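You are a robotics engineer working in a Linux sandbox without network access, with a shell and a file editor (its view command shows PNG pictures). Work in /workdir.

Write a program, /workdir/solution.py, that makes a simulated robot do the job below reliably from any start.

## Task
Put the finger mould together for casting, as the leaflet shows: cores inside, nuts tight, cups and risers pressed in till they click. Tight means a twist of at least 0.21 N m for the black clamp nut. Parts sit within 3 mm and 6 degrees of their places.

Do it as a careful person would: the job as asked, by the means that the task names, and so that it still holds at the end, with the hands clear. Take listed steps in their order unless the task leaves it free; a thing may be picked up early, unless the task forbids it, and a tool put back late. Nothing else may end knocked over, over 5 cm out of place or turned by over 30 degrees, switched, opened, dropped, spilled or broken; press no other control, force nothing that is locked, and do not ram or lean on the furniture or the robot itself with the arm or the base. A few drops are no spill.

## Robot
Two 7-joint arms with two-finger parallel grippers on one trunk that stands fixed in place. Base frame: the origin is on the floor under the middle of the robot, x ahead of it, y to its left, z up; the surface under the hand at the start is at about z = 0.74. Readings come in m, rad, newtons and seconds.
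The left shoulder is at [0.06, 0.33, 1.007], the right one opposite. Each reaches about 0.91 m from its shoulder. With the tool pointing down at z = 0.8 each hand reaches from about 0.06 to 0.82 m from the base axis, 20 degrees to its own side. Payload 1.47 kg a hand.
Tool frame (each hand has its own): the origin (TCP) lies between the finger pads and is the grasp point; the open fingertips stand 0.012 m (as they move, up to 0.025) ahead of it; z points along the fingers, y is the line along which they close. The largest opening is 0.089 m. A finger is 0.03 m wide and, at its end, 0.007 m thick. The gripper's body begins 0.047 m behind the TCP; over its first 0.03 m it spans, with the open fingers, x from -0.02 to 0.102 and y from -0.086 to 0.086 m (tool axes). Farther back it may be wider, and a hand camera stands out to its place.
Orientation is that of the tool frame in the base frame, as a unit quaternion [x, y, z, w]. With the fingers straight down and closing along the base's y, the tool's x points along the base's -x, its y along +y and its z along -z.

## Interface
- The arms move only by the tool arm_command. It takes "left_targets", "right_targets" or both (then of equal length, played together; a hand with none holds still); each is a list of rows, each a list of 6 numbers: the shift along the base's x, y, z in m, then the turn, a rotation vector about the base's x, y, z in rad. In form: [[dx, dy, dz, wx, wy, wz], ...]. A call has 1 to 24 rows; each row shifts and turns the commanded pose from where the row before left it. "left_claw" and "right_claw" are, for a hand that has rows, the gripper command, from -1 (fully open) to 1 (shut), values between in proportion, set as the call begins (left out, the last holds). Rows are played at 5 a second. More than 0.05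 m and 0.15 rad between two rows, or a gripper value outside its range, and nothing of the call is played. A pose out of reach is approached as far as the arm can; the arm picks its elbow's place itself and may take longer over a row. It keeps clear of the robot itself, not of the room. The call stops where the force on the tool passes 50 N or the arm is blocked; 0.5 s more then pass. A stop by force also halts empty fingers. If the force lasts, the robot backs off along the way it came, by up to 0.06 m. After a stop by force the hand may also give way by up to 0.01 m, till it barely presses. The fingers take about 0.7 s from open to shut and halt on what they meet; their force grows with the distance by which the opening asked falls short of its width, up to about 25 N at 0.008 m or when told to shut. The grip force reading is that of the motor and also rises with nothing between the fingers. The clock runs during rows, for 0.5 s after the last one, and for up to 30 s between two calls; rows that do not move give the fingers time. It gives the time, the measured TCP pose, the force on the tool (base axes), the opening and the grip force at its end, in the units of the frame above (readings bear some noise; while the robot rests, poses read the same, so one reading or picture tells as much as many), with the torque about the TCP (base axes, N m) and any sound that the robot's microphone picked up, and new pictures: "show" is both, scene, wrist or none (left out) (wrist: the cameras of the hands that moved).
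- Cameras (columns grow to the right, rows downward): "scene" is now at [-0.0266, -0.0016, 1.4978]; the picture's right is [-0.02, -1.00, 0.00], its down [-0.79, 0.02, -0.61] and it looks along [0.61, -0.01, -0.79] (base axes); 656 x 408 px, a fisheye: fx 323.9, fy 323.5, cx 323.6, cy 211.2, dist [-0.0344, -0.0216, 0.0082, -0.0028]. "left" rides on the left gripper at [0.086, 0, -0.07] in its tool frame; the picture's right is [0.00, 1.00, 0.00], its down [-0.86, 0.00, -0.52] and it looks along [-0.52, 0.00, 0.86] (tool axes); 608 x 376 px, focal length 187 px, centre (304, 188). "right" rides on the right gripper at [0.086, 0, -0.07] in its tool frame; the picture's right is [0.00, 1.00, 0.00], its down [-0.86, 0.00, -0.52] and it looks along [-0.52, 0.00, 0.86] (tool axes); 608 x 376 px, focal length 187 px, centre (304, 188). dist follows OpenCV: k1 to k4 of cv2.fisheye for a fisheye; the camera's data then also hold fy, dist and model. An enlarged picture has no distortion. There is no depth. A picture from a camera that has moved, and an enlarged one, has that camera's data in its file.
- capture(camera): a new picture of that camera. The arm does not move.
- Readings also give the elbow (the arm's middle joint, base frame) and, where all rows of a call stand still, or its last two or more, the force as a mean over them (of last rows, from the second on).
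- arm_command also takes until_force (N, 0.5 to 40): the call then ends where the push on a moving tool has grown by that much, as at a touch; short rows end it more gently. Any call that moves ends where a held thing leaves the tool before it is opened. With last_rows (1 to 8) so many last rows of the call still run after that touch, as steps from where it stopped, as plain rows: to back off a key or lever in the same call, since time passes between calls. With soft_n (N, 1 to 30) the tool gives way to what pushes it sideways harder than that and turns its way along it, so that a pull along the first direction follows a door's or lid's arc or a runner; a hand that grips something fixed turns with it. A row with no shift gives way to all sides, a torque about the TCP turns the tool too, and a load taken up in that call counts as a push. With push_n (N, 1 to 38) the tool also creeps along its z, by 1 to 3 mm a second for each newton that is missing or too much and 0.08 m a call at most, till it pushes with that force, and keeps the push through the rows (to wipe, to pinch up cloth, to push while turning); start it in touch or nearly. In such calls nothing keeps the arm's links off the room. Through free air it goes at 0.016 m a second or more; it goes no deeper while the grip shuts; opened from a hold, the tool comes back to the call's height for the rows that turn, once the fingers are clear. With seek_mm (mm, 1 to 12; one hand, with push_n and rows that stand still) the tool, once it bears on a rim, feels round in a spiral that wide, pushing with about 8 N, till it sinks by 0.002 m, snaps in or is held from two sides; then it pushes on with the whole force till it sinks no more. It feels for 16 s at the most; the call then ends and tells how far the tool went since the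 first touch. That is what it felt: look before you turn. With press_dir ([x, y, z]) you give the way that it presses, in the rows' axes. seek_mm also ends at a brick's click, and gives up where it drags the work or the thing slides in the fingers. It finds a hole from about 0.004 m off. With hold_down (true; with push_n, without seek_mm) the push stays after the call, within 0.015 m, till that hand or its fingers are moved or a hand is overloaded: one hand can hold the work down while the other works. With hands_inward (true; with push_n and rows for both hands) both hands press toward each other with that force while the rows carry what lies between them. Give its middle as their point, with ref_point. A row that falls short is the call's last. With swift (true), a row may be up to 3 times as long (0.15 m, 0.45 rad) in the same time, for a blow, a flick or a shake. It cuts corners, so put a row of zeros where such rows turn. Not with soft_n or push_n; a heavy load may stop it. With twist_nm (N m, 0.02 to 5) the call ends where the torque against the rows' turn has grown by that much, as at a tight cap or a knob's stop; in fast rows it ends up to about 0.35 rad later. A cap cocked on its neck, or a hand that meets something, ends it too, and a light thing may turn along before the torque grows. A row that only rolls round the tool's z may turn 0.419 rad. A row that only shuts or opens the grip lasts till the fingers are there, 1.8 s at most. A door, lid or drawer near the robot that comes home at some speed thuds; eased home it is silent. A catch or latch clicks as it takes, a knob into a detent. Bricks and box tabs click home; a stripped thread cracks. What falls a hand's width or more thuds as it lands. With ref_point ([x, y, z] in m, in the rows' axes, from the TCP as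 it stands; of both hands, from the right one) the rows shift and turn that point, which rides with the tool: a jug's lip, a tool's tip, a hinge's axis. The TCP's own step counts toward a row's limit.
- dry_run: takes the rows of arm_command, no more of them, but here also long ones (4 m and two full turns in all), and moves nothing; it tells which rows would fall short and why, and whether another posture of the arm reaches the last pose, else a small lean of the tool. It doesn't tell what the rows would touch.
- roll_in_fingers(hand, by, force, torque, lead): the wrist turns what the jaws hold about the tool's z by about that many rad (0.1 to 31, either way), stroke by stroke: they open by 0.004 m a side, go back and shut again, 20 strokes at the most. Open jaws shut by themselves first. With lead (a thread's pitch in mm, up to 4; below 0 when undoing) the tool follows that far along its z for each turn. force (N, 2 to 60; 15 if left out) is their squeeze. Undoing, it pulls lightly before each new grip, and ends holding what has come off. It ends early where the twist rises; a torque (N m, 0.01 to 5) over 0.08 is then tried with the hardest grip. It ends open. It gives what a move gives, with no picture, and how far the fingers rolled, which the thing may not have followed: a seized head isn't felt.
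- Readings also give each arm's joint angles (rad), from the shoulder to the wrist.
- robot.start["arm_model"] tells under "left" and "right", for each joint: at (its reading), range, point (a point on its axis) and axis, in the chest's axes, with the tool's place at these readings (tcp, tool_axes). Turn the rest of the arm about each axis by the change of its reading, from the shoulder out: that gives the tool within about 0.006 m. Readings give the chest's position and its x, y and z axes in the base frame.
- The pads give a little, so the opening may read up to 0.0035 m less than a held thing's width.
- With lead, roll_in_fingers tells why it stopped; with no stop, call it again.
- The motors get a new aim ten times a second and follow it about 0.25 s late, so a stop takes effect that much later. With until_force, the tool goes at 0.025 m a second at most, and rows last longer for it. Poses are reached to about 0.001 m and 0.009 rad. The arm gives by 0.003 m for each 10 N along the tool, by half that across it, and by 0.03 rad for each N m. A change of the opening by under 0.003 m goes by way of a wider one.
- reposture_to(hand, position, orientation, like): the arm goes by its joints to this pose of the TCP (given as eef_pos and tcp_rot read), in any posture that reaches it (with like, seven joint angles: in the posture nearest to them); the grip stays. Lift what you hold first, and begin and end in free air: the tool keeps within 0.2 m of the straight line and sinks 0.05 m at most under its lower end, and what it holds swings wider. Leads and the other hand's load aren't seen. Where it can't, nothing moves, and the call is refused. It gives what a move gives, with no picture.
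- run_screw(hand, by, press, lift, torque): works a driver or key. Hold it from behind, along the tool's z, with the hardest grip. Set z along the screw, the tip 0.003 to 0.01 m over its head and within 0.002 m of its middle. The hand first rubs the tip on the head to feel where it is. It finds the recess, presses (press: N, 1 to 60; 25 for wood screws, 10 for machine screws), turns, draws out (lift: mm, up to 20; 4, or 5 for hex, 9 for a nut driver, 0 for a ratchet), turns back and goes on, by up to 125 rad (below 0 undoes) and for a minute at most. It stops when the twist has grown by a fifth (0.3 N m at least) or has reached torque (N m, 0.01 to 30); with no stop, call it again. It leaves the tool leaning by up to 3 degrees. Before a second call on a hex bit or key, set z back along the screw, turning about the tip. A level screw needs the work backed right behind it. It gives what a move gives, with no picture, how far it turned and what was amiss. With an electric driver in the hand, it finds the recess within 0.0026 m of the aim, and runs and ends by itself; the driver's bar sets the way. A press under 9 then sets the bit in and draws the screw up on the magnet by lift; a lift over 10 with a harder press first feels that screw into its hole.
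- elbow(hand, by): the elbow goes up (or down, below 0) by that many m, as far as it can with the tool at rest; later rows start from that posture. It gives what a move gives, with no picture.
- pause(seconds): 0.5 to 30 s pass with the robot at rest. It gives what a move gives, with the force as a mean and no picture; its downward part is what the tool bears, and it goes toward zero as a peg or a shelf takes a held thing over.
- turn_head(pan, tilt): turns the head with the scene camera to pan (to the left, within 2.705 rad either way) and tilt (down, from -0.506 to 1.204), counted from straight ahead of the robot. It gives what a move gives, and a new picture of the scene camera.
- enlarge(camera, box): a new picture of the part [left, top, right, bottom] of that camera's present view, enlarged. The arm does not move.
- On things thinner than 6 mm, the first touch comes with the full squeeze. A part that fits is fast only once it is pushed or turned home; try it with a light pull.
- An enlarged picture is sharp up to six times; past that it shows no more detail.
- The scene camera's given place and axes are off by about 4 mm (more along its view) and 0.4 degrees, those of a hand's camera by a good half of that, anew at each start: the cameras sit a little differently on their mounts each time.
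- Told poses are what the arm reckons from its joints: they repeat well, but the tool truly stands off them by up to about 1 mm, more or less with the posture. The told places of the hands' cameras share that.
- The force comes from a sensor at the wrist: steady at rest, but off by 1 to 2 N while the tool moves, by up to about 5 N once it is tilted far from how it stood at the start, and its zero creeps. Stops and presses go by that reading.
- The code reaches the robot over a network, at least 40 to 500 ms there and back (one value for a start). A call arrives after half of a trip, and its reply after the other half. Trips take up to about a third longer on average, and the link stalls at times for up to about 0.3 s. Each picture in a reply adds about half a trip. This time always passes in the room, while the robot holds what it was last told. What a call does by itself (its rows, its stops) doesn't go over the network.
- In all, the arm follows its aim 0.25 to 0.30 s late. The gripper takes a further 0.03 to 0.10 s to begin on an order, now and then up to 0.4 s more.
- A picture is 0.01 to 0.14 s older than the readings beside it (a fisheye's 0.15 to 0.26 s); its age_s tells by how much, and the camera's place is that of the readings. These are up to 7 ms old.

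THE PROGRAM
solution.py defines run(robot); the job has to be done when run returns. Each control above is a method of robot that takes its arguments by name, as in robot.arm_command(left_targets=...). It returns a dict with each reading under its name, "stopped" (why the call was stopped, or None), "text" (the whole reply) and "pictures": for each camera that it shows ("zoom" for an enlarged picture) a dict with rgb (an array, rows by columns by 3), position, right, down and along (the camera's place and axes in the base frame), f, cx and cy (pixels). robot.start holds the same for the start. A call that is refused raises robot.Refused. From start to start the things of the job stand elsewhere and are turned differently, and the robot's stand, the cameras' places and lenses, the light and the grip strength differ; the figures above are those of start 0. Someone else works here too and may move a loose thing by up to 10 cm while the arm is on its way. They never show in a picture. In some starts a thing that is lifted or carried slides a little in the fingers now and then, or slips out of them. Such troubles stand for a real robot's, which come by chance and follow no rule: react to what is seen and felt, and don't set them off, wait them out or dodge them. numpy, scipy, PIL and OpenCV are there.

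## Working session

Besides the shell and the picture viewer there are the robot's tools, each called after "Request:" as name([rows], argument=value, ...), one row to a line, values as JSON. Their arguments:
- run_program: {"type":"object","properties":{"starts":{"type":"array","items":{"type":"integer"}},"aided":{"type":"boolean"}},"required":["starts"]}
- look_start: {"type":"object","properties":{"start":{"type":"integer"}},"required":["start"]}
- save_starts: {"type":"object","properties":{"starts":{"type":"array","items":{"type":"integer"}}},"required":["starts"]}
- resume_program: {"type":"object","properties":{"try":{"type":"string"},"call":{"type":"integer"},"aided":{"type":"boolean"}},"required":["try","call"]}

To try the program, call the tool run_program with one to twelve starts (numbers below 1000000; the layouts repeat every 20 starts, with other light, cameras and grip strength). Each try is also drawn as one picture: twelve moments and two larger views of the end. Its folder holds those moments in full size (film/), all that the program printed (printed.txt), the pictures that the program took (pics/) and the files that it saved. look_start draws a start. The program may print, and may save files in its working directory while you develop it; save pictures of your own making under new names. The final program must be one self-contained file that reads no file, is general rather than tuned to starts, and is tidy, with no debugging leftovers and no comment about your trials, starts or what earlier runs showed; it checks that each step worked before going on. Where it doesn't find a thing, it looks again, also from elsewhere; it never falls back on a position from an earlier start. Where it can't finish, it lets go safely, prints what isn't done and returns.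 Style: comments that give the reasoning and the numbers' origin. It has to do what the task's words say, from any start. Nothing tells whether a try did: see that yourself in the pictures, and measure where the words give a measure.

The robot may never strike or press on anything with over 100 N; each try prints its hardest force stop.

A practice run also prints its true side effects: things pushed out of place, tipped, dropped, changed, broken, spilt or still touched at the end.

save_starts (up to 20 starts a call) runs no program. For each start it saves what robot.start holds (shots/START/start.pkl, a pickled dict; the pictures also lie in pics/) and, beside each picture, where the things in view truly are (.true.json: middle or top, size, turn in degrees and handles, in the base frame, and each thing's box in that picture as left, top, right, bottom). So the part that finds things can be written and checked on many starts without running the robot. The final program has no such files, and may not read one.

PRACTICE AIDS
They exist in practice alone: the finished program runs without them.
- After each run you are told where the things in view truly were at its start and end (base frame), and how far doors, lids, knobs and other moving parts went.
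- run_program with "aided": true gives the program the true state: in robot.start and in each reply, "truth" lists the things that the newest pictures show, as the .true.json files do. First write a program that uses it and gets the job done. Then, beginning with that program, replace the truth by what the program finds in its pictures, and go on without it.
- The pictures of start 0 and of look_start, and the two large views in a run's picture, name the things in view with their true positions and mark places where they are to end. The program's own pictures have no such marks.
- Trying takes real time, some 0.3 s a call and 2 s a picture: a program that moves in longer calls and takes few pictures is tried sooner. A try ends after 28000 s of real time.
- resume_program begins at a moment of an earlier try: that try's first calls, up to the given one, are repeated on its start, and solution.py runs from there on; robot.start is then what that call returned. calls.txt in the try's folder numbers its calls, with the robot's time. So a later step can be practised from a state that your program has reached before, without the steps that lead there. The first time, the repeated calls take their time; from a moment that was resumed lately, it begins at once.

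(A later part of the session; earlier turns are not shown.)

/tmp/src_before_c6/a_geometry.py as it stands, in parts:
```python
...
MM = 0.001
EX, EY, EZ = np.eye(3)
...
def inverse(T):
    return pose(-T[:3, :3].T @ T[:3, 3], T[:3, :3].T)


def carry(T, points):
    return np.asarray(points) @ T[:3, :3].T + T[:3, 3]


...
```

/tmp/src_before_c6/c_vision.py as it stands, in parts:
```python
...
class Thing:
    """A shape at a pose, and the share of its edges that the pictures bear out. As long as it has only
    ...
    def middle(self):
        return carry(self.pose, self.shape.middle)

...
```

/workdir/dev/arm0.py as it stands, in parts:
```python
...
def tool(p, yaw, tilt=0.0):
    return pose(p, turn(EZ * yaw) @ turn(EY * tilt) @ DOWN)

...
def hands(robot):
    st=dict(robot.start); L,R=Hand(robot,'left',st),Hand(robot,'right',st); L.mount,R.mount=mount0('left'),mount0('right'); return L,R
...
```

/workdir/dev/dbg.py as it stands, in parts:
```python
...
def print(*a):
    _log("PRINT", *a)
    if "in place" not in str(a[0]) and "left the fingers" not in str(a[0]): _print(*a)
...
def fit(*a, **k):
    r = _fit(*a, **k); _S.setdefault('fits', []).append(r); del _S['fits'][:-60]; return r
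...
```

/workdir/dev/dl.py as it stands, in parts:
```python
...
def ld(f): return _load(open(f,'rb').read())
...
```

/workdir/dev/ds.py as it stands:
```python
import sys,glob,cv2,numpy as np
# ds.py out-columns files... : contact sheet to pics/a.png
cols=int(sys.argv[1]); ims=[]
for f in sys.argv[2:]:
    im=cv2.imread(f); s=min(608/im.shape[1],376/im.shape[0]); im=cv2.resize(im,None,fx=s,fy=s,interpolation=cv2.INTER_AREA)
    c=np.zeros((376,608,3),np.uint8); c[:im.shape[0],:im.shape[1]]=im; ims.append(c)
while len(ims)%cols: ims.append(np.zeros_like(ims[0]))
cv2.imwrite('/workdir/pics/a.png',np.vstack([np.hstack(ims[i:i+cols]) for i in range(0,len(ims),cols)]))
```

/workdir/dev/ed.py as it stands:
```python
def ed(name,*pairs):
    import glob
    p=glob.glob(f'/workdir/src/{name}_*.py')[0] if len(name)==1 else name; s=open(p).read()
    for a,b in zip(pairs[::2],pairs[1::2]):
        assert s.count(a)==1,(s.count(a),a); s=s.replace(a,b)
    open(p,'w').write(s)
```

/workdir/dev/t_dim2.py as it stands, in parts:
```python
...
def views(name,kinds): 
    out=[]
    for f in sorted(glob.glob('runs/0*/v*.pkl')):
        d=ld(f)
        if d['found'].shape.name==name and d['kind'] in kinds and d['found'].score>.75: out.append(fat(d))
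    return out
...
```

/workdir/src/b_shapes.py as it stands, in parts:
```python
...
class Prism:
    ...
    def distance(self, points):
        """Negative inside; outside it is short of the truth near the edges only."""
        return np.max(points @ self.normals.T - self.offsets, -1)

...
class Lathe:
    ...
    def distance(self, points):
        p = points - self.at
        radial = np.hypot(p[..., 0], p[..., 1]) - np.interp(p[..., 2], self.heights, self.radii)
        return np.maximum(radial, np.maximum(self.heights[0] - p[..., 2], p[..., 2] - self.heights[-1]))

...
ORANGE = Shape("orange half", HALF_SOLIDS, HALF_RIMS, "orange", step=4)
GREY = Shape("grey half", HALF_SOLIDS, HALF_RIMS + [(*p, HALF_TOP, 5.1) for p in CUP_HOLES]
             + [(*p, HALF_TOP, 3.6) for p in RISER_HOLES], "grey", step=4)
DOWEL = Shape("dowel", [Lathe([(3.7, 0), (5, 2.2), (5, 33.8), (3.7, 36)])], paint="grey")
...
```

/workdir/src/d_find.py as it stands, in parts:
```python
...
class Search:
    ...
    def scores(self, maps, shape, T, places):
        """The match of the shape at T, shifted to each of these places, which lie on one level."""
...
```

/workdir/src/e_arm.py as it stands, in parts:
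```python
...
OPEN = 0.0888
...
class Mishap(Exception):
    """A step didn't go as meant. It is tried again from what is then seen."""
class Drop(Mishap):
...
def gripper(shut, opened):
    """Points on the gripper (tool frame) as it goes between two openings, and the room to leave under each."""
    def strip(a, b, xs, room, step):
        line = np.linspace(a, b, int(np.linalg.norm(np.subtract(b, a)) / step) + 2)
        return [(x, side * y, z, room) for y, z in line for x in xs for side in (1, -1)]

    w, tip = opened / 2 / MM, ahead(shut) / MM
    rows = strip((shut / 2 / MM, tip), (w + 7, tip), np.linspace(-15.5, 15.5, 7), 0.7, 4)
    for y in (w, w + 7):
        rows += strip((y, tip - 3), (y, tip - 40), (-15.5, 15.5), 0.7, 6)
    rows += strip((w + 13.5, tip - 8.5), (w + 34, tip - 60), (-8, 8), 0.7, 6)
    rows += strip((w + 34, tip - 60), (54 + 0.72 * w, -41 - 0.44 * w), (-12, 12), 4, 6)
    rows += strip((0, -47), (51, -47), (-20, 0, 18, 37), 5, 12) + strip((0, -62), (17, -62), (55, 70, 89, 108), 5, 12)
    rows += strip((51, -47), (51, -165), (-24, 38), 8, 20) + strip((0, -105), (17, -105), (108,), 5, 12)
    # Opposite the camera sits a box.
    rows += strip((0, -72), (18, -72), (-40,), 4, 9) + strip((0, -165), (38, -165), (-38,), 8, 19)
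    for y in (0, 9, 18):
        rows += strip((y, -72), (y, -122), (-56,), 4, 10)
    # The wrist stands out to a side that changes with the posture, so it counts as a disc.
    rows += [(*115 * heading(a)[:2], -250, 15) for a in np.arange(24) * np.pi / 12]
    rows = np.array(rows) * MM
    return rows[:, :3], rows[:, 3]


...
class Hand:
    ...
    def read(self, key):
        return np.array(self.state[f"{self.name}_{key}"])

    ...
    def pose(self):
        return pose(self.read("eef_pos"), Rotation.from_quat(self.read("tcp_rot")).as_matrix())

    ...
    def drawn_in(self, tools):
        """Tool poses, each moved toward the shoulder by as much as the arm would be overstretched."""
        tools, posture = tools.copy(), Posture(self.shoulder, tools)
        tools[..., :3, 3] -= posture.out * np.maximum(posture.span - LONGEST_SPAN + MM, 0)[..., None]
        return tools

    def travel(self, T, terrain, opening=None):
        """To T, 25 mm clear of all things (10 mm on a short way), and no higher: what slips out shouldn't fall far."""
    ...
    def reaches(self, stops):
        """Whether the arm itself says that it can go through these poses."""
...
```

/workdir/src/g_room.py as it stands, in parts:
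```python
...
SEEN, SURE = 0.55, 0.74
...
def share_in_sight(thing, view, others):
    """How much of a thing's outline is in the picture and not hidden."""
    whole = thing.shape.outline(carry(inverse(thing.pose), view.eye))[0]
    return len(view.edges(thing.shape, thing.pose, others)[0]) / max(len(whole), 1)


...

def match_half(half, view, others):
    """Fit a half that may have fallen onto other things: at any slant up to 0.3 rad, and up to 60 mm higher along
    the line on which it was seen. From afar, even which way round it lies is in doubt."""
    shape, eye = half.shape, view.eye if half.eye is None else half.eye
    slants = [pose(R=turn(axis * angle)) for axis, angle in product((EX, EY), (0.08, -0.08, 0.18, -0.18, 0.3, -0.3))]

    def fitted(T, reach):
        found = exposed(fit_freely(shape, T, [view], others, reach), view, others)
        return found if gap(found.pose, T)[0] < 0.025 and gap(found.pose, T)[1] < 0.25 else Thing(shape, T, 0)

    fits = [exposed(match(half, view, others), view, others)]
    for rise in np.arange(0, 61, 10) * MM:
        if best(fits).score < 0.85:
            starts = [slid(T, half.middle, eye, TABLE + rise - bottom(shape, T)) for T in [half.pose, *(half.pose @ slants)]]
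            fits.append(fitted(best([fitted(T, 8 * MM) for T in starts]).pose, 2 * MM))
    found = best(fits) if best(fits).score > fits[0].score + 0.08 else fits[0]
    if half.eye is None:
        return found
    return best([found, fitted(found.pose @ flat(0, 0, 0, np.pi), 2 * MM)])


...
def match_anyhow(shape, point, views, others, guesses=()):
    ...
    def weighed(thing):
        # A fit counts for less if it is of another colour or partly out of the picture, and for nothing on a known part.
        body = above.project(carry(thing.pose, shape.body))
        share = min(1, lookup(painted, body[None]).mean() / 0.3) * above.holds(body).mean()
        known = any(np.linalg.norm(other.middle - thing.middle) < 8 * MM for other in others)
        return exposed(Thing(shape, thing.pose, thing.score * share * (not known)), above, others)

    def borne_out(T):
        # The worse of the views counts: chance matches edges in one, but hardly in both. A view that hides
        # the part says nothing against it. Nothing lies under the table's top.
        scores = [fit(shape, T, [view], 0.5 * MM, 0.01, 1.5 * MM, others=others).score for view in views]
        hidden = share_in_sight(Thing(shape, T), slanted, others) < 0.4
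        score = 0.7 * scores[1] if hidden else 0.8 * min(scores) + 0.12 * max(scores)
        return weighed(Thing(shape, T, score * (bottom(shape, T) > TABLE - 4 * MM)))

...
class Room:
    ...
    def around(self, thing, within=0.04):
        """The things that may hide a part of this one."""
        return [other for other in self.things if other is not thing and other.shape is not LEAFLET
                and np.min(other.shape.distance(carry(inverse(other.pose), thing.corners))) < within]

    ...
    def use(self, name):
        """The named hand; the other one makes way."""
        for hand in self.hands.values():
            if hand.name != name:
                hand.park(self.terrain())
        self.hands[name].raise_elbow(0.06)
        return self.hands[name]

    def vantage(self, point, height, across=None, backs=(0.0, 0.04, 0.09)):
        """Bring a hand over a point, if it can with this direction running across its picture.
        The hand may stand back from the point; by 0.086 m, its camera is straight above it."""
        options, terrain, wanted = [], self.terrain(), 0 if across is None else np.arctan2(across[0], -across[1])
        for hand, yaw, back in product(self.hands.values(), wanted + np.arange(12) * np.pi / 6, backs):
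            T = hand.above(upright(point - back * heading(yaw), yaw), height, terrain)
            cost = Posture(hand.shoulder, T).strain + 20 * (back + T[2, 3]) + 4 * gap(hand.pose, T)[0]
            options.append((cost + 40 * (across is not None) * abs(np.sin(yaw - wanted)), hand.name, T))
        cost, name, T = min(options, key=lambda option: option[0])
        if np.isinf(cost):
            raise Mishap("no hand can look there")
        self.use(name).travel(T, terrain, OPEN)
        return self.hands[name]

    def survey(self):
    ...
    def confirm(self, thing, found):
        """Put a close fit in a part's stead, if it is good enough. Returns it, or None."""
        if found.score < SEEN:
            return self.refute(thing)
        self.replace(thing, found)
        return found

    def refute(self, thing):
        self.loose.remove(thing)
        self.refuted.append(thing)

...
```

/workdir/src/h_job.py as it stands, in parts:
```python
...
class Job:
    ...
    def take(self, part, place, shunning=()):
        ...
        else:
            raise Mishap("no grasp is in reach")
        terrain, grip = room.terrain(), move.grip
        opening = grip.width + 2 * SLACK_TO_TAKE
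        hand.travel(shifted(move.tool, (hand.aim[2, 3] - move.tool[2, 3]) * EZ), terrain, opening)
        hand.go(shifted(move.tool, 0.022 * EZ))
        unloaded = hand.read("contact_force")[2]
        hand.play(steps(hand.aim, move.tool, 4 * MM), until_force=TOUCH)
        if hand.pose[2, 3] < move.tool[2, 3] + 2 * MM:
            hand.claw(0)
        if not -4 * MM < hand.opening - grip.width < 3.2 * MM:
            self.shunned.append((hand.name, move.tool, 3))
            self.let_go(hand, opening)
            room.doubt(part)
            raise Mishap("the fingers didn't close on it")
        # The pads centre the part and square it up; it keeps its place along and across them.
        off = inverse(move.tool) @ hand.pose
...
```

```bash
cd /workdir; cat dev/t_any2.py dev/t_any3.py dev/t_flip.py dev/dbg.py dev/stress.py; sed -n 150,257p src/b_shapes.py
```

```text
exec(open('dev/dl.py').read())
out=[]
for f in sys.argv[1:]:
    d=ld(f); r=match_anyhow(d['thing'].shape,d['point'],d['views'],d['others'],[d['thing']]); t=true_of(d,r); t0=true_of(d,d['found'])
    if t or t0 or r.score>.45: print(f[9:-4],r.shape.name,'TRUE' if t else 'was' if t0 else '-',f"{r.score:.2f} old {d['found'].score:.2f}",((t['centre']-r.middle)*1000).round() if t else r.middle.round(3))
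exec(open('dev/dl.py').read())
out=[]
for f in sorted(glob.glob('runs/02[34]*/v*a.pkl')):
    if 'start21' in f: continue
    d=ld(f); r=d['found']; t=true_of(d,r); V=d['views']; o=d['others']
    if r.shape is not DOWEL or (r.score<.45 and not t): continue
    sc=lambda T,v: fit(r.shape,T,[v],.0005,.01,1.5*MM,others=o).score
    raw=[sc(r.pose,v) for v in V]; sl=[max(sc(r.pose@pose(s*.024*EZ),v) for s in (1,-1)) for v in V]
    out.append(f"{'T' if t else '-'} {f[14:16]}.{f[-9:-5]} {r.score:.2f} {raw[0]:.2f},{raw[1]:.2f} {sl[0]:.2f},{sl[1]:.2f} z{r.pose[2,2]:.1f}")
print('\n'.join(' | '.join(sorted(out)[k:k+3]) for k in range(0,len(out),3)))
exec(open('dev/dl.py').read())
out=[]
for f in sorted(glob.glob('runs/02[1-9]*/v*c.pkl')):
    d=ld(f); m=d['thing']
    if m.shape is not CORE: continue
    v=d['view']; r=[]
    for T in rolled(m.pose,2):
        c=fit(CORE,T,[v],(MM,MM,0.3*MM),(0.01,0.01,0.1),2*MM,others=d['others'])
        r+=[c.score,fit(CORE_HEAD,c.pose,[v],0.3*MM,0.01,1.5*MM,others=[c,*d['others']]).score]
    out.append(f"{f[14:16]}:{r[0]:.2f},{r[1]:.2f}/{r[2]:.2f},{r[3]:.2f}")
print(' '.join(out))


# ======================= DEBUG =======================
import time as _time, pickle as _pickle, io as _io, traceback as _tb, base64 as _b64, zlib as _zlib
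np.set_printoptions(precision=2, suppress=True, linewidth=200)
_S = dict(t=0, n=0, view=None, k=0, truth=[], depth=0)
def _log(*a):
    with open("log.txt", "a") as f: f.write(f"{_S['t']:6.0f} c{_S['n']:<4d}" + " " * _S['depth'] + " ".join(str(x) for x in a) + "\n")
_print = print
def print(*a):
    _log("PRINT", *a)
    if "in place" not in str(a[0]) and "left the fingers" not in str(a[0]): _print(*a)
class _Robot:
    def __init__(self, robot): self._r, self.start, self.Refused = robot, robot.start, robot.Refused
    def __getattr__(self, name):
        def call(**k):
            try: r = getattr(self._r, name)(**k)
            except self.Refused as e:
                _S['n'] += 1; _log("REFUSED", name, str(e)[:200]); raise
            _S['n'] += 1; _S['t'] = r.get("time_s", _S['t'])
            if r.get("truth"): _S['truth'] = r["truth"]
            if r.get("stopped") or r.get("heard"): _log("  .", name, str(r.get("stopped"))[:170], "heard", r.get("heard"))
            if name == "dry_run" and "fall short" in r["text"]: _log("  . dry", r["text"][:260])
            if name == "roll_in_fingers" or "seek_mm" in k: _log("  .", " ".join(l for l in r["text"].split("\n") if not l.startswith(("left_", "right_", "chest", "head", "time")))[:330])
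            return r
        return call
def _sh(T): return f"{np.round(T[:3,3]*1000,1)} yaw {np.degrees(yaw_of(T)):.1f} z {np.round(T[:3,2],3).tolist()}"
def _true(thing):
    key = {"orange half": "orange", "grey half": "grey", "dowel": "dowel", "clamp plate": "plate", "rack": "board"}.get(thing.shape.name, thing.shape.name)
    c = [t for t in _S['truth'] if key in t.get("name", "") and not (key == "dowel" and "block" in t["name"])]
    c = [np.array(t.get("centre", t.get("middle", [9, 9, 9]))) - thing.middle for t in c]
    return f"true{-min(c, key=np.linalg.norm) * 1000}" if c else ""
def _draw(tag, things, view=None, others=()):
    view = view or _S['view']; im = view.rgb.copy()
    for f in things:
        p, t, w = view.edges(f.shape, f.pose, others)
        for q, ww in zip(view.project(p), w): cv2.circle(im, (int(q[0]*16), int(q[1]*16)), 16, (0, 255, 0) if ww > .9 else (255, 0, 255), -1, cv2.LINE_AA, 4)
    _S['k'] += 1; name = f"d{_S['n']:04d}_{tag}.jpg".replace(" ", "_")
    cv2.putText(im, name[1:-4], (4, 14), 0, .5, (255, 255, 0), 1); cv2.imwrite(name, im[..., ::-1], [1, 85])
def _dump(name, obj):
    class P(_pickle.Pickler):
        def persistent_id(self, o):
            if isinstance(o, _Robot): return "robot"
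            if isinstance(o, Search) or isinstance(o, list) and len(o) == 8 and isinstance(o[0], dict) and "rgb" in o[0]: return "_RESUME"
            if isinstance(o, type) and o.__name__ == "Refused": return "Mishap"
            if isinstance(o, Shape): return next((k for k, v in globals().items() if v is o and k.isupper()), None)
            if isinstance(o, Grip): return next((s.name, g.index(o)) for s, g in GRIPS.items() if o in g)
        def reducer_override(self, o):
            if isinstance(o, Thing): return Thing, (o.shape, o.pose, o.score, o.eye)
            if isinstance(o, View): return _view, ({k: v for k, v in o.__dict__.items() if k not in ("slopes", "faint", "rgb")}, cv2.imencode(".png", o.rgb)[1])
            if o is _view or isinstance(o, type) and globals().get(o.__name__) is o: return eval, ("__import__('builtins')._G[%r]" % o.__name__,)
            return NotImplemented
    with open(name, "wb") as f: P(f).dump(obj)
def _view(d, png):
    v = View.__new__(View); v.__dict__.update(d); v.rgb = cv2.imdecode(png, 1); return v
def _load(data, robot=None):
    import builtins; builtins._G = globals()
    class U(_pickle.Unpickler):
        def persistent_load(self, k): return robot if k == "robot" else globals()[k] if isinstance(k, str) else next(g for s, g in GRIPS.items() if s.name == k[0])[k[1]]
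    return U(_io.BytesIO(data)).load()
def _wrap(cls, name, before=None, after=None):
    f = getattr(cls, name)
    def g(*a, **k):
        memo = before(*a, **k) if before else None; _S['depth'] += 1; c = _time.process_time()
        try: r = f(*a, **k)
        finally: _S['depth'] -= 1
        _S['cpu'] = _time.process_time() - c
        if after: after(r, memo, *a, **k)
        return r
    setattr(cls, name, g)
_wrap(Hand, "look", after=lambda r, m, *a, **k: _S.update(view=r))
_wrap(Hand, "calibrate", after=lambda r, m, h: _log("calibrate", h.name, r, (inverse(h.told) @ h.camera)[:3, 3] * 1000))
def _stock(r, m, room, search):
    view = search.view
    _log(f"stock cpu {_S['cpu']:.0f}", " ".join(f"{t.shape.name}:{t.score:.2f}" for t in room.things)); _draw("survey", [t for t in room.things if t.shape.name != "clutter"], view)
_wrap(Room, "take_stock", after=_stock)
_wrap(Room, "align", after=lambda r, m, room: _log("stand", room.stand[:3, 3] * 1000, rotvec(room.stand[:3, :3]) * 1000))
_wrap(Room, "comb", before=lambda room, s, a: _log("comb", s.name, a))
_wrap(Room, "hunt", before=lambda room, s: _log("HUNT", s.name))
_wrap(Search, "leftovers", after=lambda r, m, *a: _log("leftovers", np.round(r, 3).tolist()))
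_wrap(Job, "press_home", after=lambda r, m, *a: _log("press_home", r))
_ma = match_anyhow
def match_anyhow(shape, point, views, others, guesses=()):
    c = _time.process_time(); r = _ma(shape, point, views, others, guesses); _log(f"anyhow {r.score:.2f} cpu {_time.process_time() - c:.0f}"); _draw("any_" + shape.name, [r], views[0], others)
    _dump(f"v{_S['n']:04d}a.pkl", dict(kind="any", views=views, point=point, thing=guesses[0], found=r, others=others, truth=_S['truth'])); return r
_wrap(Room, "sight", after=lambda r, m, room, h, t: (_log(f"sight {r.shape.name} {r.score:.2f}"), _draw("sight_" + r.shape.name, [r])) if r.score < SURE else 0)
_wrap(Room, "find_near", after=lambda r, m, room, h, s, c, half: (_log("find_near", s.name, c, r), _draw("near", room.loose[-1:] if r else [])))
def _confirm(room, thing, found):
    _log(f"seen {thing.shape.name} {found.score:.2f} {_sh(found.pose)} moved {(found.middle - thing.middle) * 1000} {_true(found)}"); _draw("seen_" + thing.shape.name, [found])
    _dump(f"v{_S['n']:04d}.pkl", dict(kind="seen", view=_S['view'], thing=thing, found=found, others=room.around(thing), truth=_S['truth']))
_wrap(Room, "confirm", before=_confirm)
_match = match
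def match(thing, view, others):
    r = _match(thing, view, others); _S['match'] = r
    if thing.shape in (PLATE, ORANGE, GREY, RACK, BLOCK):
        _log(f"match {thing.shape.name} {r.score:.2f} {_sh(r.pose)} moved {(r.middle - thing.middle) * 1000} {_true(r)}"); _draw("match_" + thing.shape.name, [r], view, others)
        _dump(f"v{_S['n']:04d}m.pkl", dict(kind="match", view=view, thing=thing, found=r, others=others, truth=_S['truth']))
    return r
_rm = roll_merit
def roll_merit(core, view, others):
    r = _rm(core, view, others); _S.setdefault('rm', []).append(r)
    return r
_mc = match_core
def match_core(*a):
    r = _mc(*a); _log("roll", np.reshape(_S.pop('rm'), (-1, 2)).sum(1).round(2).tolist()); return r
_fit = fit
def fit(*a, **k):
    r = _fit(*a, **k); _S.setdefault('fits', []).append(r); del _S['fits'][:-60]; return r
def _inhand(r, G, job, hand):
    d = G @ inverse(hand.load.G); v = _S['view']; T = v.tool @ inverse(hand.load.G); D = inverse(G) @ hand.load.G
    sc = min(_S['fits'], key=lambda f: sum(gap(f.pose, T))).score
    _log(f"in hand {sc:.2f} shift {-D[:3, 3] * 1000} turn {-rotvec(D[:3, :3]) * 1000} open {hand.opening} {_true(Thing(hand.load.shape, T))}"); _draw("hand_" + hand.load.shape.name, [Thing(hand.load.shape, T)])
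    _dump(f"v{_S['n']:04d}h.pkl", dict(kind="hand", view=v, G=G, found=Thing(hand.load.shape, T, sc), grip=hand.load.grip, truth=_S['truth']))
_wrap(Job, "find_in_hand", before=lambda job, hand: hand.load.G, after=_inhand)
_wrap(Job, "lower", before=lambda job, hand, *a: hand.read('moment'), after=lambda r, m, job, hand, T, *a: _log(f"lower short {r * 1000:.1f} off {(hand.pose[:2, 3] - T[:2, 3]) * 1000} F {hand.read('contact_force')} M {m} {hand.read('moment')}"))
_wrap(Job, "take", before=lambda job, part, *a: _log("TAKE", part.shape.name, _sh(part.pose)), after=lambda h, m, *a: _log("took", h.name, "F", h.read("contact_force"), "grip", GRIPS[h.load.shape].index(h.load.grip), "open", h.opening, f"cpu {_S['cpu']:.1f}"))
_play = Hand.play
def _pl(hand, poses, opening=None, **feel):
    r = _play(hand, poses, opening, **feel)
    if feel and not hand.load and (r["stopped"] or hand.opening < .003): _log("  . empty, z", round(hand.pose[2, 3] * 1000, 1), "short", (hand.pose[:3, 3] - poses[-1][:3, 3]) * 1000, "F", hand.read("contact_force"))
    if "out of reach" in r["text"]: _log("  . SHORT", [l for l in r["text"].split("\n") if "out of reach" in l][0][-110:])
    return r
Hand.play = _pl
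_wrap(Job, "set_down", before=lambda job, h, m: _log("SET DOWN", _sh(m.T), f"cost {m.cost:.1f} tool", _sh(m.tool)))
_wrap(Job, "put_in", before=lambda job, h, m, s: _log("PUT IN", f"cost {m.cost:.1f} tool", _sh(m.tool)))
_wrap(Job, "press", after=lambda r, m, job, h: _log("press", r, h.pose[2, 3] * 1000, h.read('contact_force')))
_wrap(Job, "tighten", after=lambda r, m, job, h: _log("tightened", r, h.pose[2, 3] * 1000))
_check = Job.check
def _chk(job, hand, shape, place):
    try: return _check(job, hand, shape, place)
    finally:
        f = best(_S["fits"][-3:]); m = Thing(shape, job.room.mould @ place)
        _log(f"check {f.score:.2f} off {(f.middle - m.middle) * 1000} z {f.pose[:3, 2]} {_true(m)}"); _draw("check_" + shape.name, [f], others=job.room.assembly)
        _dump(f"v{_S['n']:04d}c.pkl", dict(kind="check", view=_S['view'], thing=m, found=f, others=job.room.assembly, truth=_S['truth']))
Job.check = _chk
def _adv(job, step):
    for h in job.room.hands.values(): h.state.pop("pictures", None); h.state.pop("truth", None)
    _log("ADVANCE", step.shape.name); _dump(f"s{_S['n']:04d}.pkl", (job, _S['n']))
_wrap(Job, "advance", before=_adv)
_RESUME = None
_run = run
def run(robot):
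    global Job
    robot = _Robot(robot)
    if _RESUME and robot.start["time_s"] > 1:
        job, _S['n'] = _load(_zlib.decompress(_b64.b64decode(_RESUME)), robot)
        job.troubles = (Mishap, robot.Refused); Job.begin = lambda self: None; Job.__new__ = lambda cls, *a: job; Job.__init__ = lambda *a: None
    try: _run(robot)
    except Exception: _log(_tb.format_exc()); _print(_tb.format_exc()[-300:])
    _log("END cpu", _time.process_time())

# ======================= STRESS: forced drops =======================
_D = dict(plan=set(), at=None, rng=None, job=None)
_travel = Hand.travel
def _tr(hand, T, terrain, opening=None):
    if hand.load and gap(hand.aim, T)[0] > 0.08:
        shape = hand.load.shape; key = (shape.name, [s for s, _ in _D['job'].room.built].count(shape))
        if key in _D['plan']: _D['plan'].remove(key); _D['at'] = _D['rng'].uniform(0.2, 1.0)
    return _travel(hand, T, terrain, opening)
Hand.travel = _tr
_play2 = Hand.play
def _pl2(hand, poses, opening=None, **feel):
    if _D['at'] is None or not hand.load: return _play2(hand, poses, opening, **feel)
    k, _D['at'] = max(1, min(int(_D['at'] * len(poses)), len(poses) - 1)), None
    _play2(hand, poses[:k], opening); _log(f"FORCED DROP {hand.load.shape.name} row {k}/{len(poses)} at {np.round(hand.pose[:3, 3], 3).tolist()}")
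    _play2(hand, poses[k:k + 2], hand.load.grip.width + 0.012); hand.claw(0)
Hand.play = _pl2
_do = Job.do
def _do2(job, step):
    _D['job'] = job
    if step.shape in _RUN: _do(job, step)
Job.do = _do2
_adv2 = Job.advance
def _adv3(job, step):
    if _S['t'] > _CAP: raise SystemError("debug time cap")
    return _adv2(job, step)
Job.advance = _adv3
MOST_MISHAPS = 5
_run2 = run
def run(robot):
    rng = _D['rng'] = np.random.default_rng(int(robot.start["pictures"]["scene"]["rgb"][::7, ::7].astype(int).sum()))
    _D['plan'] = {(shape.name, k) for shape, chance in _DROPS.items() for k in range(COUNTS[shape]) if rng.random() < chance}
    _log("PLAN", _D['plan']); _run2(robot)
_DROPS = {ORANGE: 0.7, DOWEL: 0.9, CORE: 0.45}
_RUN, _CAP = (ORANGE, DOWEL, CORE), 1500
            axes = [np.linspace(a, b, int(np.ceil((b - a) / spacing)) + 1) for a, b in zip(low, high)]
            grid = np.stack(np.meshgrid(*axes), -1).reshape(-1, 3)
            if isinstance(solid, Lathe):
                out = unit((grid - solid.at) * [1, 1, 0])
                wall = np.interp(grid[:, 2], solid.heights, solid.radii)[:, None]
                outside = solid.distance(grid) > 0
                grid[outside] = (solid.at + out * wall + grid[:, 2:] * EZ)[outside]
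            skin.append(grid[np.abs(solid.distance(grid)) < 0.2 * MM])
        self.skin = np.vstack(skin)
        lattice = np.random.default_rng(0).uniform(self.low, self.high, (4000, 3))
        self.body = lattice[self.distance(lattice) < -0.8 * MM][:40]

    def distance(self, points):
        return np.min([s.distance(points) for s in self.solids], 0)

    def hides(self, points, eye):
        """Whether this shape stands between each point and the eye (all in its own frame)."""
        rays = eye - points
        rays[np.abs(rays) < 1e-9] = 1e-9
        start = 0.7 * MM / np.linalg.norm(rays, axis=1)
        hidden = np.zeros(len(points), bool)
        for solid in self.solids:
            if isinstance(solid, Prism):
                slope = rays @ solid.normals.T
                meet = (solid.offsets - 0.25 * MM - solid.rounding / 2 - points @ solid.normals.T) / (slope + 1e-12)
                enter = np.maximum(np.where(slope < 0, meet, 0).max(1), start)
                hidden |= enter < np.where(slope >= 0, meet, 1).min(1)
            else:
                meet = (solid.corners[[0, -1], None] - points) / rays
                enter, leave = np.maximum(meet.min(0).max(1), start), np.minimum(meet.max(0).min(1), 1)
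                near = np.flatnonzero(enter < leave)
                t = enter[near, None] + (leave - enter)[near, None] * np.linspace(0, 1, 14)
                depth = solid.distance(points[near, None] + t[..., None] * rays[near, None])
                hidden[near] |= (depth < -0.25 * MM).any(1)
        return hidden

    def outline(self, eye):
        """The edges that show from the eye: points, tangents, and how surely each shows."""
        found = [(self.rims, 1.0)] + [(rows, 1.0) for s in self.lathes for rows in s.flanks(eye, self.step)]
        for rows, rounding in ((self.hoops, np.zeros(len(self.hoops))), (self.straight[:, :12], self.straight[:, 12])):
            p, t, n1, n2 = np.split(rows, 4, axis=1)
            front1, front2 = np.sum((eye - p) * n1, 1) > 0, np.sum((eye - p) * n2, 1) > 0
            out = unit(np.cross(t, eye - p))
            out *= np.sign(np.sum(out * (n1 + n2), 1, keepdims=True))
            edge = np.hstack([p + out * rounding[:, None], t])
            # A sharp bend between two faces in view shows unless the light on both is alike.
            crease = front1 & front2 & (rounding == 0) & (np.sum(n1 * n2, 1) < 0.55)
            found += [(edge[front1 != front2], 1.0), (edge[crease], 0.6)]
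        rows = np.vstack([r for r, _ in found])
        weight = np.concatenate([np.full(len(r), w) for r, w in found])
        seen = ~self.hides(rows[:, :3], eye)
        return rows[seen, :3], rows[seen, 3:], weight[seen]


# The mould's frame has x along the ears and y from the cores' heads to their tips;
# z = 0 is the underside of whichever part is meant.
STUDS = [(-83, 0), (83, 0)]
DOWEL_HOLES = [(-56, 42), (56, 42)]
LANES = (-34, 0, 34)
CUP_HOLES = [(x, -28) for x in LANES]
RISER_HOLES = [(x, 34) for x in LANES]
PLATE_TOP, HALF_TOP, STUD_TOP = 10, 16, 66
HALF_SOLIDS = [box((-66, 66), (-58, 58), (0, HALF_TOP), corner=5),
               box((-102, 102), (-19, 19), (0, HALF_TOP), corner=6)]
HALF_RIMS = [(*p, HALF_TOP, 4.6) for p in STUDS] + [(*p, HALF_TOP, 5.2) for p in DOWEL_HOLES]

PLATE = Shape("clamp plate", [box((-104.3, 104.3), (-54.3, 54.3), (0, PLATE_TOP))]
              + [Lathe([(3.9, PLATE_TOP), (3.9, STUD_TOP - 1.8), (2.9, STUD_TOP)], p) for p in STUDS], step=4)
ORANGE = Shape("orange half", HALF_SOLIDS, HALF_RIMS, "orange", step=4)
GREY = Shape("grey half", HALF_SOLIDS, HALF_RIMS + [(*p, HALF_TOP, 5.1) for p in CUP_HOLES]
             + [(*p, HALF_TOP, 3.6) for p in RISER_HOLES], "grey", step=4)
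DOWEL = Shape("dowel", [Lathe([(3.7, 0), (5, 2.2), (5, 33.8), (3.7, 36)])], paint="grey")
WASHER = Shape("washer", [Lathe([(13.45, 0), (14, 0.55), (14, 8.2), (13.3, 8.9)])],
               [(0, 0, 8.9, 5.15), (0, 0, 8.9, 13.3), (0, 0, 8.2, 14)], "grey")
NUT = Shape("nut", [Lathe([(8.8, 0), (8.8, 7)]), Lathe([(14.7, 7), (14.7, 19), (15.2, 19), (15.2, 19.9)]),
                    Prism([16 * heading(a)[:2] for a in (np.arange(8) + 0.5) * np.pi / 4], (7, 19))],
            [(0, 0, 19.9, 4.9)], "black")
CUP = Shape("cup", [Lathe([(3.7, 0), (5, 2), (5, 7), (8, 7), (8, 11.7), (13.45, 20.7), (13.45, 37)])],
            [(0, 0, 37, 11.9)], "grey")
RISER = Shape("riser", [Lathe([(2.4, 0), (3.45, 2), (3.45, 7.2), (6.45, 7.2), (6.45, 42.3), (5.85, 42.9)])],
              [(0, 0, 42.9, 5.85), (0, 0, 42.9, 3.15)], "red")
# A core's frame has its origin on its axis, half way along, and y toward the tip.
CORE = Shape("core", [box((-7.9, 7.9), (-66, -50.5), (-6.7, 11.1), rounding=1.8),
                      hexagon_bar(10.4, 6.3, 8, (-50.5, -31)), hexagon_bar(6.2, 2.2, 8, (-31, 66))]
             + [box((-6.3, 6.3), (y - 2.4, y + 2.4), (-5.1, 5.1), rounding=1.1) for y in np.linspace(-30.8, 49.4, 8)],
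             paint="blue", step=2.5)
CORE_HEAD, CORE_LENGTH = Shape("core's head", CORE.solids[:1]), 0.132

# The rack has two rails for cores and a block with a row of holes each for risers and cups.
RACK_TOP, BLOCK_TOP = 21.4, 15.7
RISER_RESTS, CUP_RESTS = ([(x, y) for y in (-60, 0, 60)] for x in (71.5, 128.5))
DOWEL_RESTS = [(-26, 0), (26, 0)]
RACK = Shape("rack", [box((-131.5, 157), (-94.5, 94.5), (0, 9.2)), box((53.4, 150.3), (-85, 85), (9.2, RACK_TOP))]
             + [box((x - 4, x + 4), (-85, 85), (9.2, 22.5)) for x in (-79.7, 22.3)],
             [(*p, RACK_TOP, 4.2) for p in RISER_RESTS] + [(*p, RACK_TOP, 5.6) for p in CUP_RESTS], step=6)
BLOCK = Shape("dowel block", [box((-50, 50), (-20, 20), (0, BLOCK_TOP))],
              [(*p, BLOCK_TOP, 5.7) for p in DOWEL_RESTS], "grey", step=3)
# Where parts may stand in those holes.
SEATS = {(BLOCK, DOWEL): [(*p, 4) for p in DOWEL_RESTS], (RACK, CUP): [(*p, RACK_TOP - 7) for p in CUP_RESTS],
         (RACK, RISER): [(*p, RACK_TOP - 7) for p in RISER_RESTS]}

# The leaflet is a tent card; its frame has the origin in the middle of its front foot.
LEAFLET = Shape("leaflet", [Prism([(0, 0), (262, 170), (0, 300)], (-210, 210), axis=1)], step=10)

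# A finger's frame has its origin in the middle of the pad's far edge, and y pointing outward.
FINGER = Shape("finger", [box((-15.5, 15.5), (0, 7), (-40, 0)),
                          Prism([(7, 0), (7, -62), (36, -62), (14, -8)], (-8, 8), axis=0)])
PALM = Shape("palm", [Prism([(-47, -22), (-47, 22), (-165, 38), (-165, -38)], (-52, 52), axis=1)])
```

```bash
cd /workdir; python3 dev/t_any3.py; cat dev/dl.py dev/build.py; grep -n "ADVANCE\|PRINT\|FORCED\|seen dowel" runs/024_start43/log.txt | cut -c1-170 | tail -32
```

```text
- 24.0110 0.47 0.47,0.48 0.43,0.41 z0.0 | - 24.0124 0.48 0.34,0.63 0.43,0.64 z0.0 | - 24.0136 0.64 0.48,0.86 0.15,0.69 z0.0
- 24.0164 0.57 0.44,0.71 0.37,0.77 z1.0 | - 24.0192 0.45 0.44,0.54 0.37,0.37 z-0.1 | - 24.0211 0.56 0.65,0.47 0.59,0.33 z-0.0
- 24.0227 0.59 0.26,0.68 0.03,0.35 z0.1 | - 24.0244 0.57 0.37,0.77 0.42,0.73 z1.0 | - 24.0324 0.64 0.49,0.87 0.17,0.69 z-0.0
- 24.0332 0.45 0.36,0.56 0.23,0.58 z0.9 | - 24.0350 0.58 0.40,0.75 0.42,0.73 z1.0 | - 32.0238 0.66 0.78,0.94 0.40,0.71 z1.0
- 32.0246 0.70 0.54,0.99 0.34,0.31 z1.0 | - 32.0276 0.67 0.00,0.96 0.00,0.98 z-0.0 | - 43.0257 0.65 0.49,0.93 0.71,0.92 z0.2
- 43.0285 0.60 0.73,0.64 0.30,0.80 z1.0 | - 43.0293 0.66 0.71,0.79 0.37,0.69 z-0.0 | - 43.0307 0.51 0.53,0.74 0.69,0.48 z0.9
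- 43.0311 0.45 0.48,0.57 0.20,0.77 z1.0 | - 44.0161 0.61 0.17,0.87 0.07,0.41 z1.0 | - 44.0214 0.58 0.58,0.99 0.52,0.69 z1.0
- 44.0225 0.65 0.90,0.68 0.27,0.67 z1.0 | - 44.0253 0.53 0.87,0.96 0.83,1.00 z0.0 | T 24.0103 0.93 0.92,0.94 0.33,0.58 z1.0
T 32.0103 0.70 0.93,0.76 0.32,0.41 z1.0 | T 32.0128 0.75 0.78,0.94 0.27,0.23 z-0.0 | T 32.0180 0.58 0.64,0.68 0.19,0.18 z0.0
T 32.0208 0.51 0.53,0.70 0.20,0.14 z0.3 | T 32.0212 0.56 0.63,0.66 0.19,0.15 z0.0 | T 35.0118 0.86 0.96,0.91 0.31,0.72 z1.0
T 35.0122 0.87 0.96,0.92 0.30,0.48 z1.0 | T 35.0175 0.67 0.68,1.00 0.19,0.61 z1.0 | T 37.0132 0.86 0.93,0.92 0.28,0.75 z1.0
T 37.0136 0.77 0.81,0.98 0.24,0.22 z0.0 | T 37.0175 0.84 0.96,0.90 0.24,0.23 z0.0 | T 37.0247 0.86 0.99,0.43 0.31,0.70 z1.0
T 38.0116 0.72 0.87,0.77 0.30,0.57 z1.0 | T 38.0120 0.80 0.95,0.86 0.29,0.49 z1.0 | T 38.0154 0.71 0.78,0.78 0.47,0.38 z1.0
T 38.0207 0.85 0.92,1.00 0.29,0.53 z1.0 | T 43.0165 0.74 0.94,0.75 0.35,0.60 z1.0 | T 43.0169 0.74 0.78,0.93 0.37,0.59 z1.0
T 43.0211 0.67 0.64,0.89 0.32,0.32 z0.0 | T 43.0271 0.78 0.83,0.91 0.28,0.25 z0.0 | T 43.0325 0.86 0.90,0.95 0.22,0.29 z0.0
T 44.0113 0.89 0.95,0.97 0.32,0.59 z1.0 | T 44.0118 0.83 0.89,0.93 0.43,0.69 z1.0 | T 44.0155 0.47 0.49,0.67 0.34,0.17 z0.4
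T 44.0259 0.49 0.50,0.74 0.26,0.25 z0.2 | T 44.0263 0.60 0.43,0.64 0.22,0.20 z0.0 | T 44.0293 0.70 0.82,0.69 0.38,0.40 z0.0
T 56.0115 0.81 0.94,0.83 0.27,0.61 z1.0 | T 56.0120 0.83 0.90,1.00 0.26,0.70 z1.0 | T 56.0176 0.84 0.94,0.91 0.23,0.38 z1.0
exec(open('dev/lib.py').read())
_src=open('dev/dbg.py').read()
import pickle as _pickle, io as _io
exec(_src[_src.index('def _view('):_src.index('def _wrap(')])
def ld(f): return _load(open(f,'rb').read())
KEY={"orange half": "orange", "grey half": "grey", "clamp plate": "plate", "rack": "board"}
def true_of(d,thing):
    key=KEY.get(thing.shape.name,thing.shape.name)
    c=[t for t in d['truth'] if key in t['name'] and not (key=='dowel' and 'block' in t['name'])]
    if not c: return None
    t=min(c,key=lambda t:np.linalg.norm(t['centre']-thing.middle))
    return t if np.linalg.norm(t['centre']-thing.middle)<.008 else None
_RESUME=None
import sys,glob
# build.py [extra files]: src/*.py (+ extra) -> solution.py
parts=[open(f).read() for f in sorted(glob.glob('/workdir/src/*.py'))]+[open(f).read() for f in sys.argv[1:]]
open('/workdir/solution.py','w').write(''.join(parts)); compile(''.join(parts),'s','exec')
75:   350 c165   seen dowel 0.74 [387.4  88.7 740. ] yaw -134.3 z [0.0, -0.0, 1.0] moved [ 0.34 -0.28  0.  ] true[ 0.38 -0.27  0.  ]
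77:   361 c169   seen dowel 0.74 [341.7 197.2 741.4] yaw 85.9 z [-0.164, -0.05, 0.985] moved [ 2.95  0.91 -2.83] true[ 0.75  0.35 -2.82]
79:   379 c176   seen dowel 0.96 [339.8 195.  743. ] yaw 82.6 z [-0.189, -0.04, 0.981] moved [-2.36 -2.07  1.53] true[-1.6  -1.72 -1.29]
82:   391 c184   FORCED DROP dowel row 12/14 at [0.567, 0.099, 0.834]
83:   394 c186 PRINT dowel: the dowel has left the fingers
84:   394 c186 ADVANCE dowel
92:   463 c211   seen dowel 0.67 [546.7  41.9 755. ] yaw -22.6 z [0.384, 0.923, 0.0] moved [-13.99 -40.4  -16.04] true[-1.39 -1.5  -0.04]
94:   470 c215   seen dowel 0.94 [385.9  88.4 740. ] yaw -134.2 z [0.0, 0.0, 1.0] moved [-1.47 -0.36  0.  ] true[-1.09 -0.63  0.  ]
102:   490 c230  PRINT dowel is in place
103:   490 c230 ADVANCE dowel
104:   490 c230 PRINT dowel: no hand can get at it
105:   490 c230 ADVANCE dowel
109:   543 c246   seen dowel 0.25 [243.  303.3 775.6] yaw 120.1 z [-0.306, 0.544, 0.781] moved [-13.79  -9.11  44.75] true[-329.55  214.14   21.69]
113:   555 c251   seen dowel 0.13 [425.6 116.6 739.1] yaw 154.4 z [-0.649, 0.197, 0.735] moved [26.52 31.4   7.31] true[-141.1    60.13   -2.69]
116:   570 c257   seen dowel 0.65 [465.7 -21.5 745.6] yaw -87.0 z [0.073, -0.973, 0.218] moved [  3.8  -30.79 -17.36] true[-88.02 -99.02  -5.44]
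117:   570 c257 PRINT dowel: no hand can get at it
118:   570 c257 ADVANCE dowel
122:   616 c271   seen dowel 0.78 [547.8  42.7 754.9] yaw 157.6 z [0.38, 0.925, 0.0] moved [ 30.14  -6.88 -54.96] true[-0.36 -0.63 -0.05]
123:   616 c271 PRINT dowel: no hand can get at it
124:   616 c271 ADVANCE dowel
128:   665 c285   seen dowel 0.60 [620.6 186.3 741.7] yaw 0.0 z [0.147, 0.002, 0.989] moved [6.57 0.37 1.49] true[56.25 87.38 -8.51]
132:   681 c293   seen dowel 0.66 [575.9 218.6 741.5] yaw -44.8 z [-0.001, 1.0, -0.002] moved [-47.37  50.2  -18.04] true[  8.89 137.58 -26.55]
133:   681 c293 PRINT dowel: no hand can get at it
134:   681 c293 ADVANCE dowel
138:   724 c307   seen dowel 0.51 [612.9 185.9 741.7] yaw 0.0 z [0.359, -0.004, 0.933] moved [ 2.62 -0.16  0.53] true[52.37 86.83 -9.47]
142:   734 c311   seen dowel 0.45 [624.7 187.5 740.3] yaw -0.1 z [-0.057, -0.057, 0.997] moved [ 0.45  0.09 -5.09] true[56.71 87.48 -9.76]
145:   746 c317   seen dowel 0.32 [724.2  70.1 747.4] yaw 89.9 z [-0.034, 0.269, 0.963] moved [24.23 -3.72  6.73] true[156.64 -24.11  -3.27]
147:   754 c321   seen dowel 0.43 [586.6 169.8 744.9] yaw -0.4 z [0.007, 1.0, 0.0] moved [-23.35  24.47  -4.05] true[ 19.69  88.82 -23.05]
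149:   762 c325   seen dowel 0.86 [547.8  43.  755. ] yaw -22.7 z [0.386, 0.922, 0.0] moved [-14.73 -10.65  -3.05] true[-0.2  -0.43 -0.05]
150:   762 c325 PRINT dowel: no hand can get at it
151:   762 c325 PRINT giving up: no hand can get at it
152:   771 c326 PRINT not done: 1 x dowel, 3 x core, 1 x grey half, 2 x washer, 2 x nut, 3 x cup, 3 x riser
```

```bash
cd /workdir; cat > /tmp/e1.py <<'EOF'
exec(open('dev/ed.py').read())
ed('e', "rows += strip((y, tip - 3), (y, tip - 40), (-15.5, 15.5), 0.7, 6)", "rows += strip((y, tip - 3), (y, tip - 40), (-15.5, 15.5), 1.5, 3)")
ed('h', "if hand.pose[2, 3] < move.tool[2, 3] + 2 * MM:", "if hand.pose[2, 3] < move.tool[2, 3] + 3 * MM:")
ed('g', '''def match_half(half, view, others):''', '''def buried(thing, others):
    """Whether most of a thing lies within one that is surely there, as when a stud passes for a dowel.
    The halves don't count: they have cavities."""
    body = carry(thing.pose, thing.shape.body)
    return any(np.mean(other.shape.distance(carry(inverse(other.pose), body)) < MM) > 0.6
               for other in others if other.eye is None and other.shape not in (ORANGE, GREY))


def match_half(half, view, others):''',
'''        known = any(np.linalg.norm(other.middle - thing.middle) < 8 * MM for other in others)
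''', '''        known = buried(thing, others) or any(np.linalg.norm(other.middle - thing.middle) < 8 * MM for other in others)
''',
'''        scores = [fit(shape, T, [view], 0.5 * MM, 0.01, 1.5 * MM, others=others).score for view in views]
        hidden = share_in_sight(Thing(shape, T), slanted, others) < 0.4
        score = 0.7 * scores[1] if hidden else 0.8 * min(scores) + 0.12 * max(scores)
''', '''        scores = [shown(T, view) for view in views]
        hidden, lying = share_in_sight(Thing(shape, T), slanted, others) < 0.4, int(abs(T[2, 2]) < 0.7)
        score = 0.7 * scores[1] if hidden else 0.8 * min(scores) + 0.12 * max(scores)
        if shape is DOWEL and (lying or not hidden):
            # Bright steel shows faintly, and any two parallel edges look like it. But a dowel has ends:
            # slid by two thirds of its length it loses about half of its fit, and a rail hardly any.
            lead = scores[lying] - max(shown(T @ pose(by * EZ), views[lying]) for by in (0.024, -0.024))
            score *= np.clip(0.55 + 1.4 * lead, 0.5, 1.2)
''',
'''    def borne_out(T):
''', '''    def shown(T, view):
        return fit(shape, T, [view], 0.5 * MM, 0.01, 1.5 * MM, others=others).score

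    def borne_out(T):
''',
'''        if found.score < SEEN:
            return self.refute(thing)''', '''        if found.score < SEEN or buried(found, self.around(thing)):
            return self.refute(thing)''',
'''        cost, name, T = min(options, key=lambda option: option[0])
        if np.isinf(cost):
            raise Mishap("no hand can look there")
        self.use(name).travel(T, terrain, OPEN)
        return self.hands[name]
''', '''        for cost, name, T in sorted(options, key=lambda option: option[0])[:6]:
            if np.isfinite(cost) and self.use(name).reaches([self.hands[name].drawn_in(T)]):
                self.hands[name].travel(T, terrain, OPEN)
                return self.hands[name]
        raise Mishap("no hand can look there")
''')
EOF
python3 /tmp/e1.py; grep -h "SHORT\|fell short" runs/02[1-4]*/log.txt | cut -c1-200 | sort | uniq -c | sort -rn | head -12; (python3 dev/t_any2.py $(ls runs/024_start{32,44}/v*a.pkl) > /tmp/a1.txt &  python3 dev/t_any2.py $(ls runs/024_start{43,37,35}/v*a.pkl) > /tmp/a2.txt; wait); cat /tmp/a1.txt /tmp/a2.txt | cut -c1-80
```

```text
      1   2147 c796     . SHORT roached as far as the arm can: row 2 (row 2: the arm would meet the other arm; short by 0.003 m and 0.087 rad)
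      1   2145 c794     . SHORT oached as far as the arm can: row 10 (row 10: the arm would meet the other arm; short by 0.002 m and 0.07 rad)
      1   2138 c789     . SHORT ached as far as the arm can: row 17 (row 17: the arm would meet the other arm; short by 0.013 m and 0.035 rad)
      1   2119 c783     . SHORT roached as far as the arm can: row 5 (row 5: the arm would meet the other arm; short by 0.031 m and 0.052 rad)
      1   1977 c726     . SHORT oached as far as the arm can: row 14 (row 14: the arm would meet the other arm; short by 0.045 m and 0.07 rad)
      1   1924 c711     . SHORT roached as far as the arm can: row 3 (row 3: the arm would meet the other arm; short by 0.007 m and 0.017 rad)
      1   1843 c681     . SHORT ached as far as the arm can: row 18 (row 18: the arm would meet the other arm; short by 0.017 m and 0.052 rad)
      1   1783 c665     . SHORT roached as far as the arm can: row 3 (row 3: the arm would meet the other arm; short by 0.004 m and 0.017 rad)
      1   1512 c742 PRINT a part couldn't be set down: the right hand fell short of its aim
      1   1505 c738 PRINT grey half: the right hand fell short of its aim
      1   1505 c738 PRINT giving up: the right hand fell short of its aim
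      1   1505 c738 PRINT STEP FAILED grey half the right hand fell short of its aim
start32/v0103a dowel TRUE 0.84 old 0.70 [-1. -0. -0.]
start32/v0128a dowel TRUE 0.90 old 0.75 [-0.  1.  0.]
start32/v0180a dowel TRUE 0.70 old 0.58 [-0. -2.  0.]
start32/v0208a dowel TRUE 0.61 old 0.51 [-1. -1. -5.]
start32/v0212a dowel TRUE 0.67 old 0.56 [-0. -2.  0.]
start32/v0238a dowel - 0.66 old 0.66 [0.47  0.025 0.77 ]
start32/v0246a dowel - 0.70 old 0.70 [0.473 0.023 0.765]
start32/v0276a dowel - 0.46 old 0.67 [ 0.394 -0.071  0.807]
start44/v0113a dowel TRUE 1.06 old 0.89 [ 0. -1. -0.]
start44/v0118a dowel TRUE 0.99 old 0.83 [ 0. -0. -0.]
start44/v0155a dowel TRUE 0.57 old 0.47 [-1. -3. -7.]
start44/v0225a dowel - 0.78 old 0.65 [0.501 0.152 0.766]
start44/v0259a dowel TRUE 0.59 old 0.49 [-2. -1. -5.]
start44/v0263a dowel TRUE 0.69 old 0.60 [-1. -1.  0.]
start44/v0293a dowel TRUE 0.72 old 0.70 [-0. -0.  0.]
start35/v0118a dowel TRUE 1.03 old 0.86 [ 1. -1. -0.]
start35/v0122a dowel TRUE 1.05 old 0.87 [ 0. -0. -0.]
start35/v0175a dowel TRUE 0.80 old 0.67 [ 0.  0. -2.]
start37/v0132a dowel TRUE 1.04 old 0.86 [-1. -0. -0.]
start37/v0136a dowel TRUE 0.92 old 0.77 [-1.  1.  0.]
start37/v0175a dowel TRUE 1.01 old 0.84 [-2.  1.  0.]
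start37/v0247a dowel TRUE 1.04 old 0.86 [-2.  0. -0.]
start43/v0165a dowel TRUE 0.88 old 0.74 [-0.  0. -0.]
start43/v0169a dowel TRUE 0.82 old 0.74 [-1. -0.  3.]
start43/v0211a dowel TRUE 0.81 old 0.67 [1. 1. 0.]
start43/v0271a dowel TRUE 0.94 old 0.78 [0. 1. 0.]
start43/v0285a dowel - 0.70 old 0.60 [0.623 0.186 0.759]
start43/v0293a dowel - 0.56 old 0.66 [0.614 0.187 0.758]
start43/v0325a dowel TRUE 1.03 old 0.86 [0. 0. 0.]
```

```bash
cd /workdir; cat > /tmp/t.py <<'EOF'
exec(open('dev/dl.py').read())
for f in ['runs/024_start32/v0246a.pkl','runs/024_start44/v0225a.pkl','runs/024_start43/v0285a.pkl']:
    d=ld(f); r=d['found']; print(f, r.middle.round(3), [(o.shape.name,o.middle.round(3).tolist(),o.eye is None) for o in d['others']], [(t['name'],np.round(t['centre'],3).tolist()) for t in d['truth'] if 'dowel' in t['name']])
EOF
python3 /tmp/t.py; python3 dev/ds.py 3 runs/024_start32/d0246_any* runs/024_start44/d0225_any* runs/024_start43/d0285_any*
```

```text
runs/024_start32/v0246a.pkl [0.473 0.023 0.765] [('rack', [0.41, -0.131, 0.751], True), ('clamp plate', [0.476, 0.104, 0.773], True), ('orange half', [0.476, 0.104, 0.758], True), ('dowel', [0.518, 0.048, 0.768], True), ('core', [0.366, 0.033, 0.748], True)] [('steel dowel', [0.58, 0.048, 0.745]), ('steel dowel', [0.518, 0.048, 0.768])]
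runs/024_start44/v0225a.pkl [0.501 0.152 0.766] [('clamp plate', [0.525, 0.055, 0.773], True), ('orange half', [0.525, 0.055, 0.758], True), ('grey half', [0.567, 0.33, 0.748], True), ('core', [0.441, 0.204, 0.749], True)] [('steel dowel', [0.568, -0.001, 0.768]), ('steel dowel', [0.605, 0.043, 0.745])]
runs/024_start43/v0285a.pkl [0.623 0.186 0.759] [('clamp plate', [0.525, 0.154, 0.773], True), ('orange half', [0.525, 0.154, 0.758], True), ('dowel', [0.567, 0.098, 0.768], True), ('cup', [0.619, 0.204, 0.752], False)] [('steel dowel', [0.555, 0.06, 0.755]), ('steel dowel', [0.567, 0.099, 0.768])]
```

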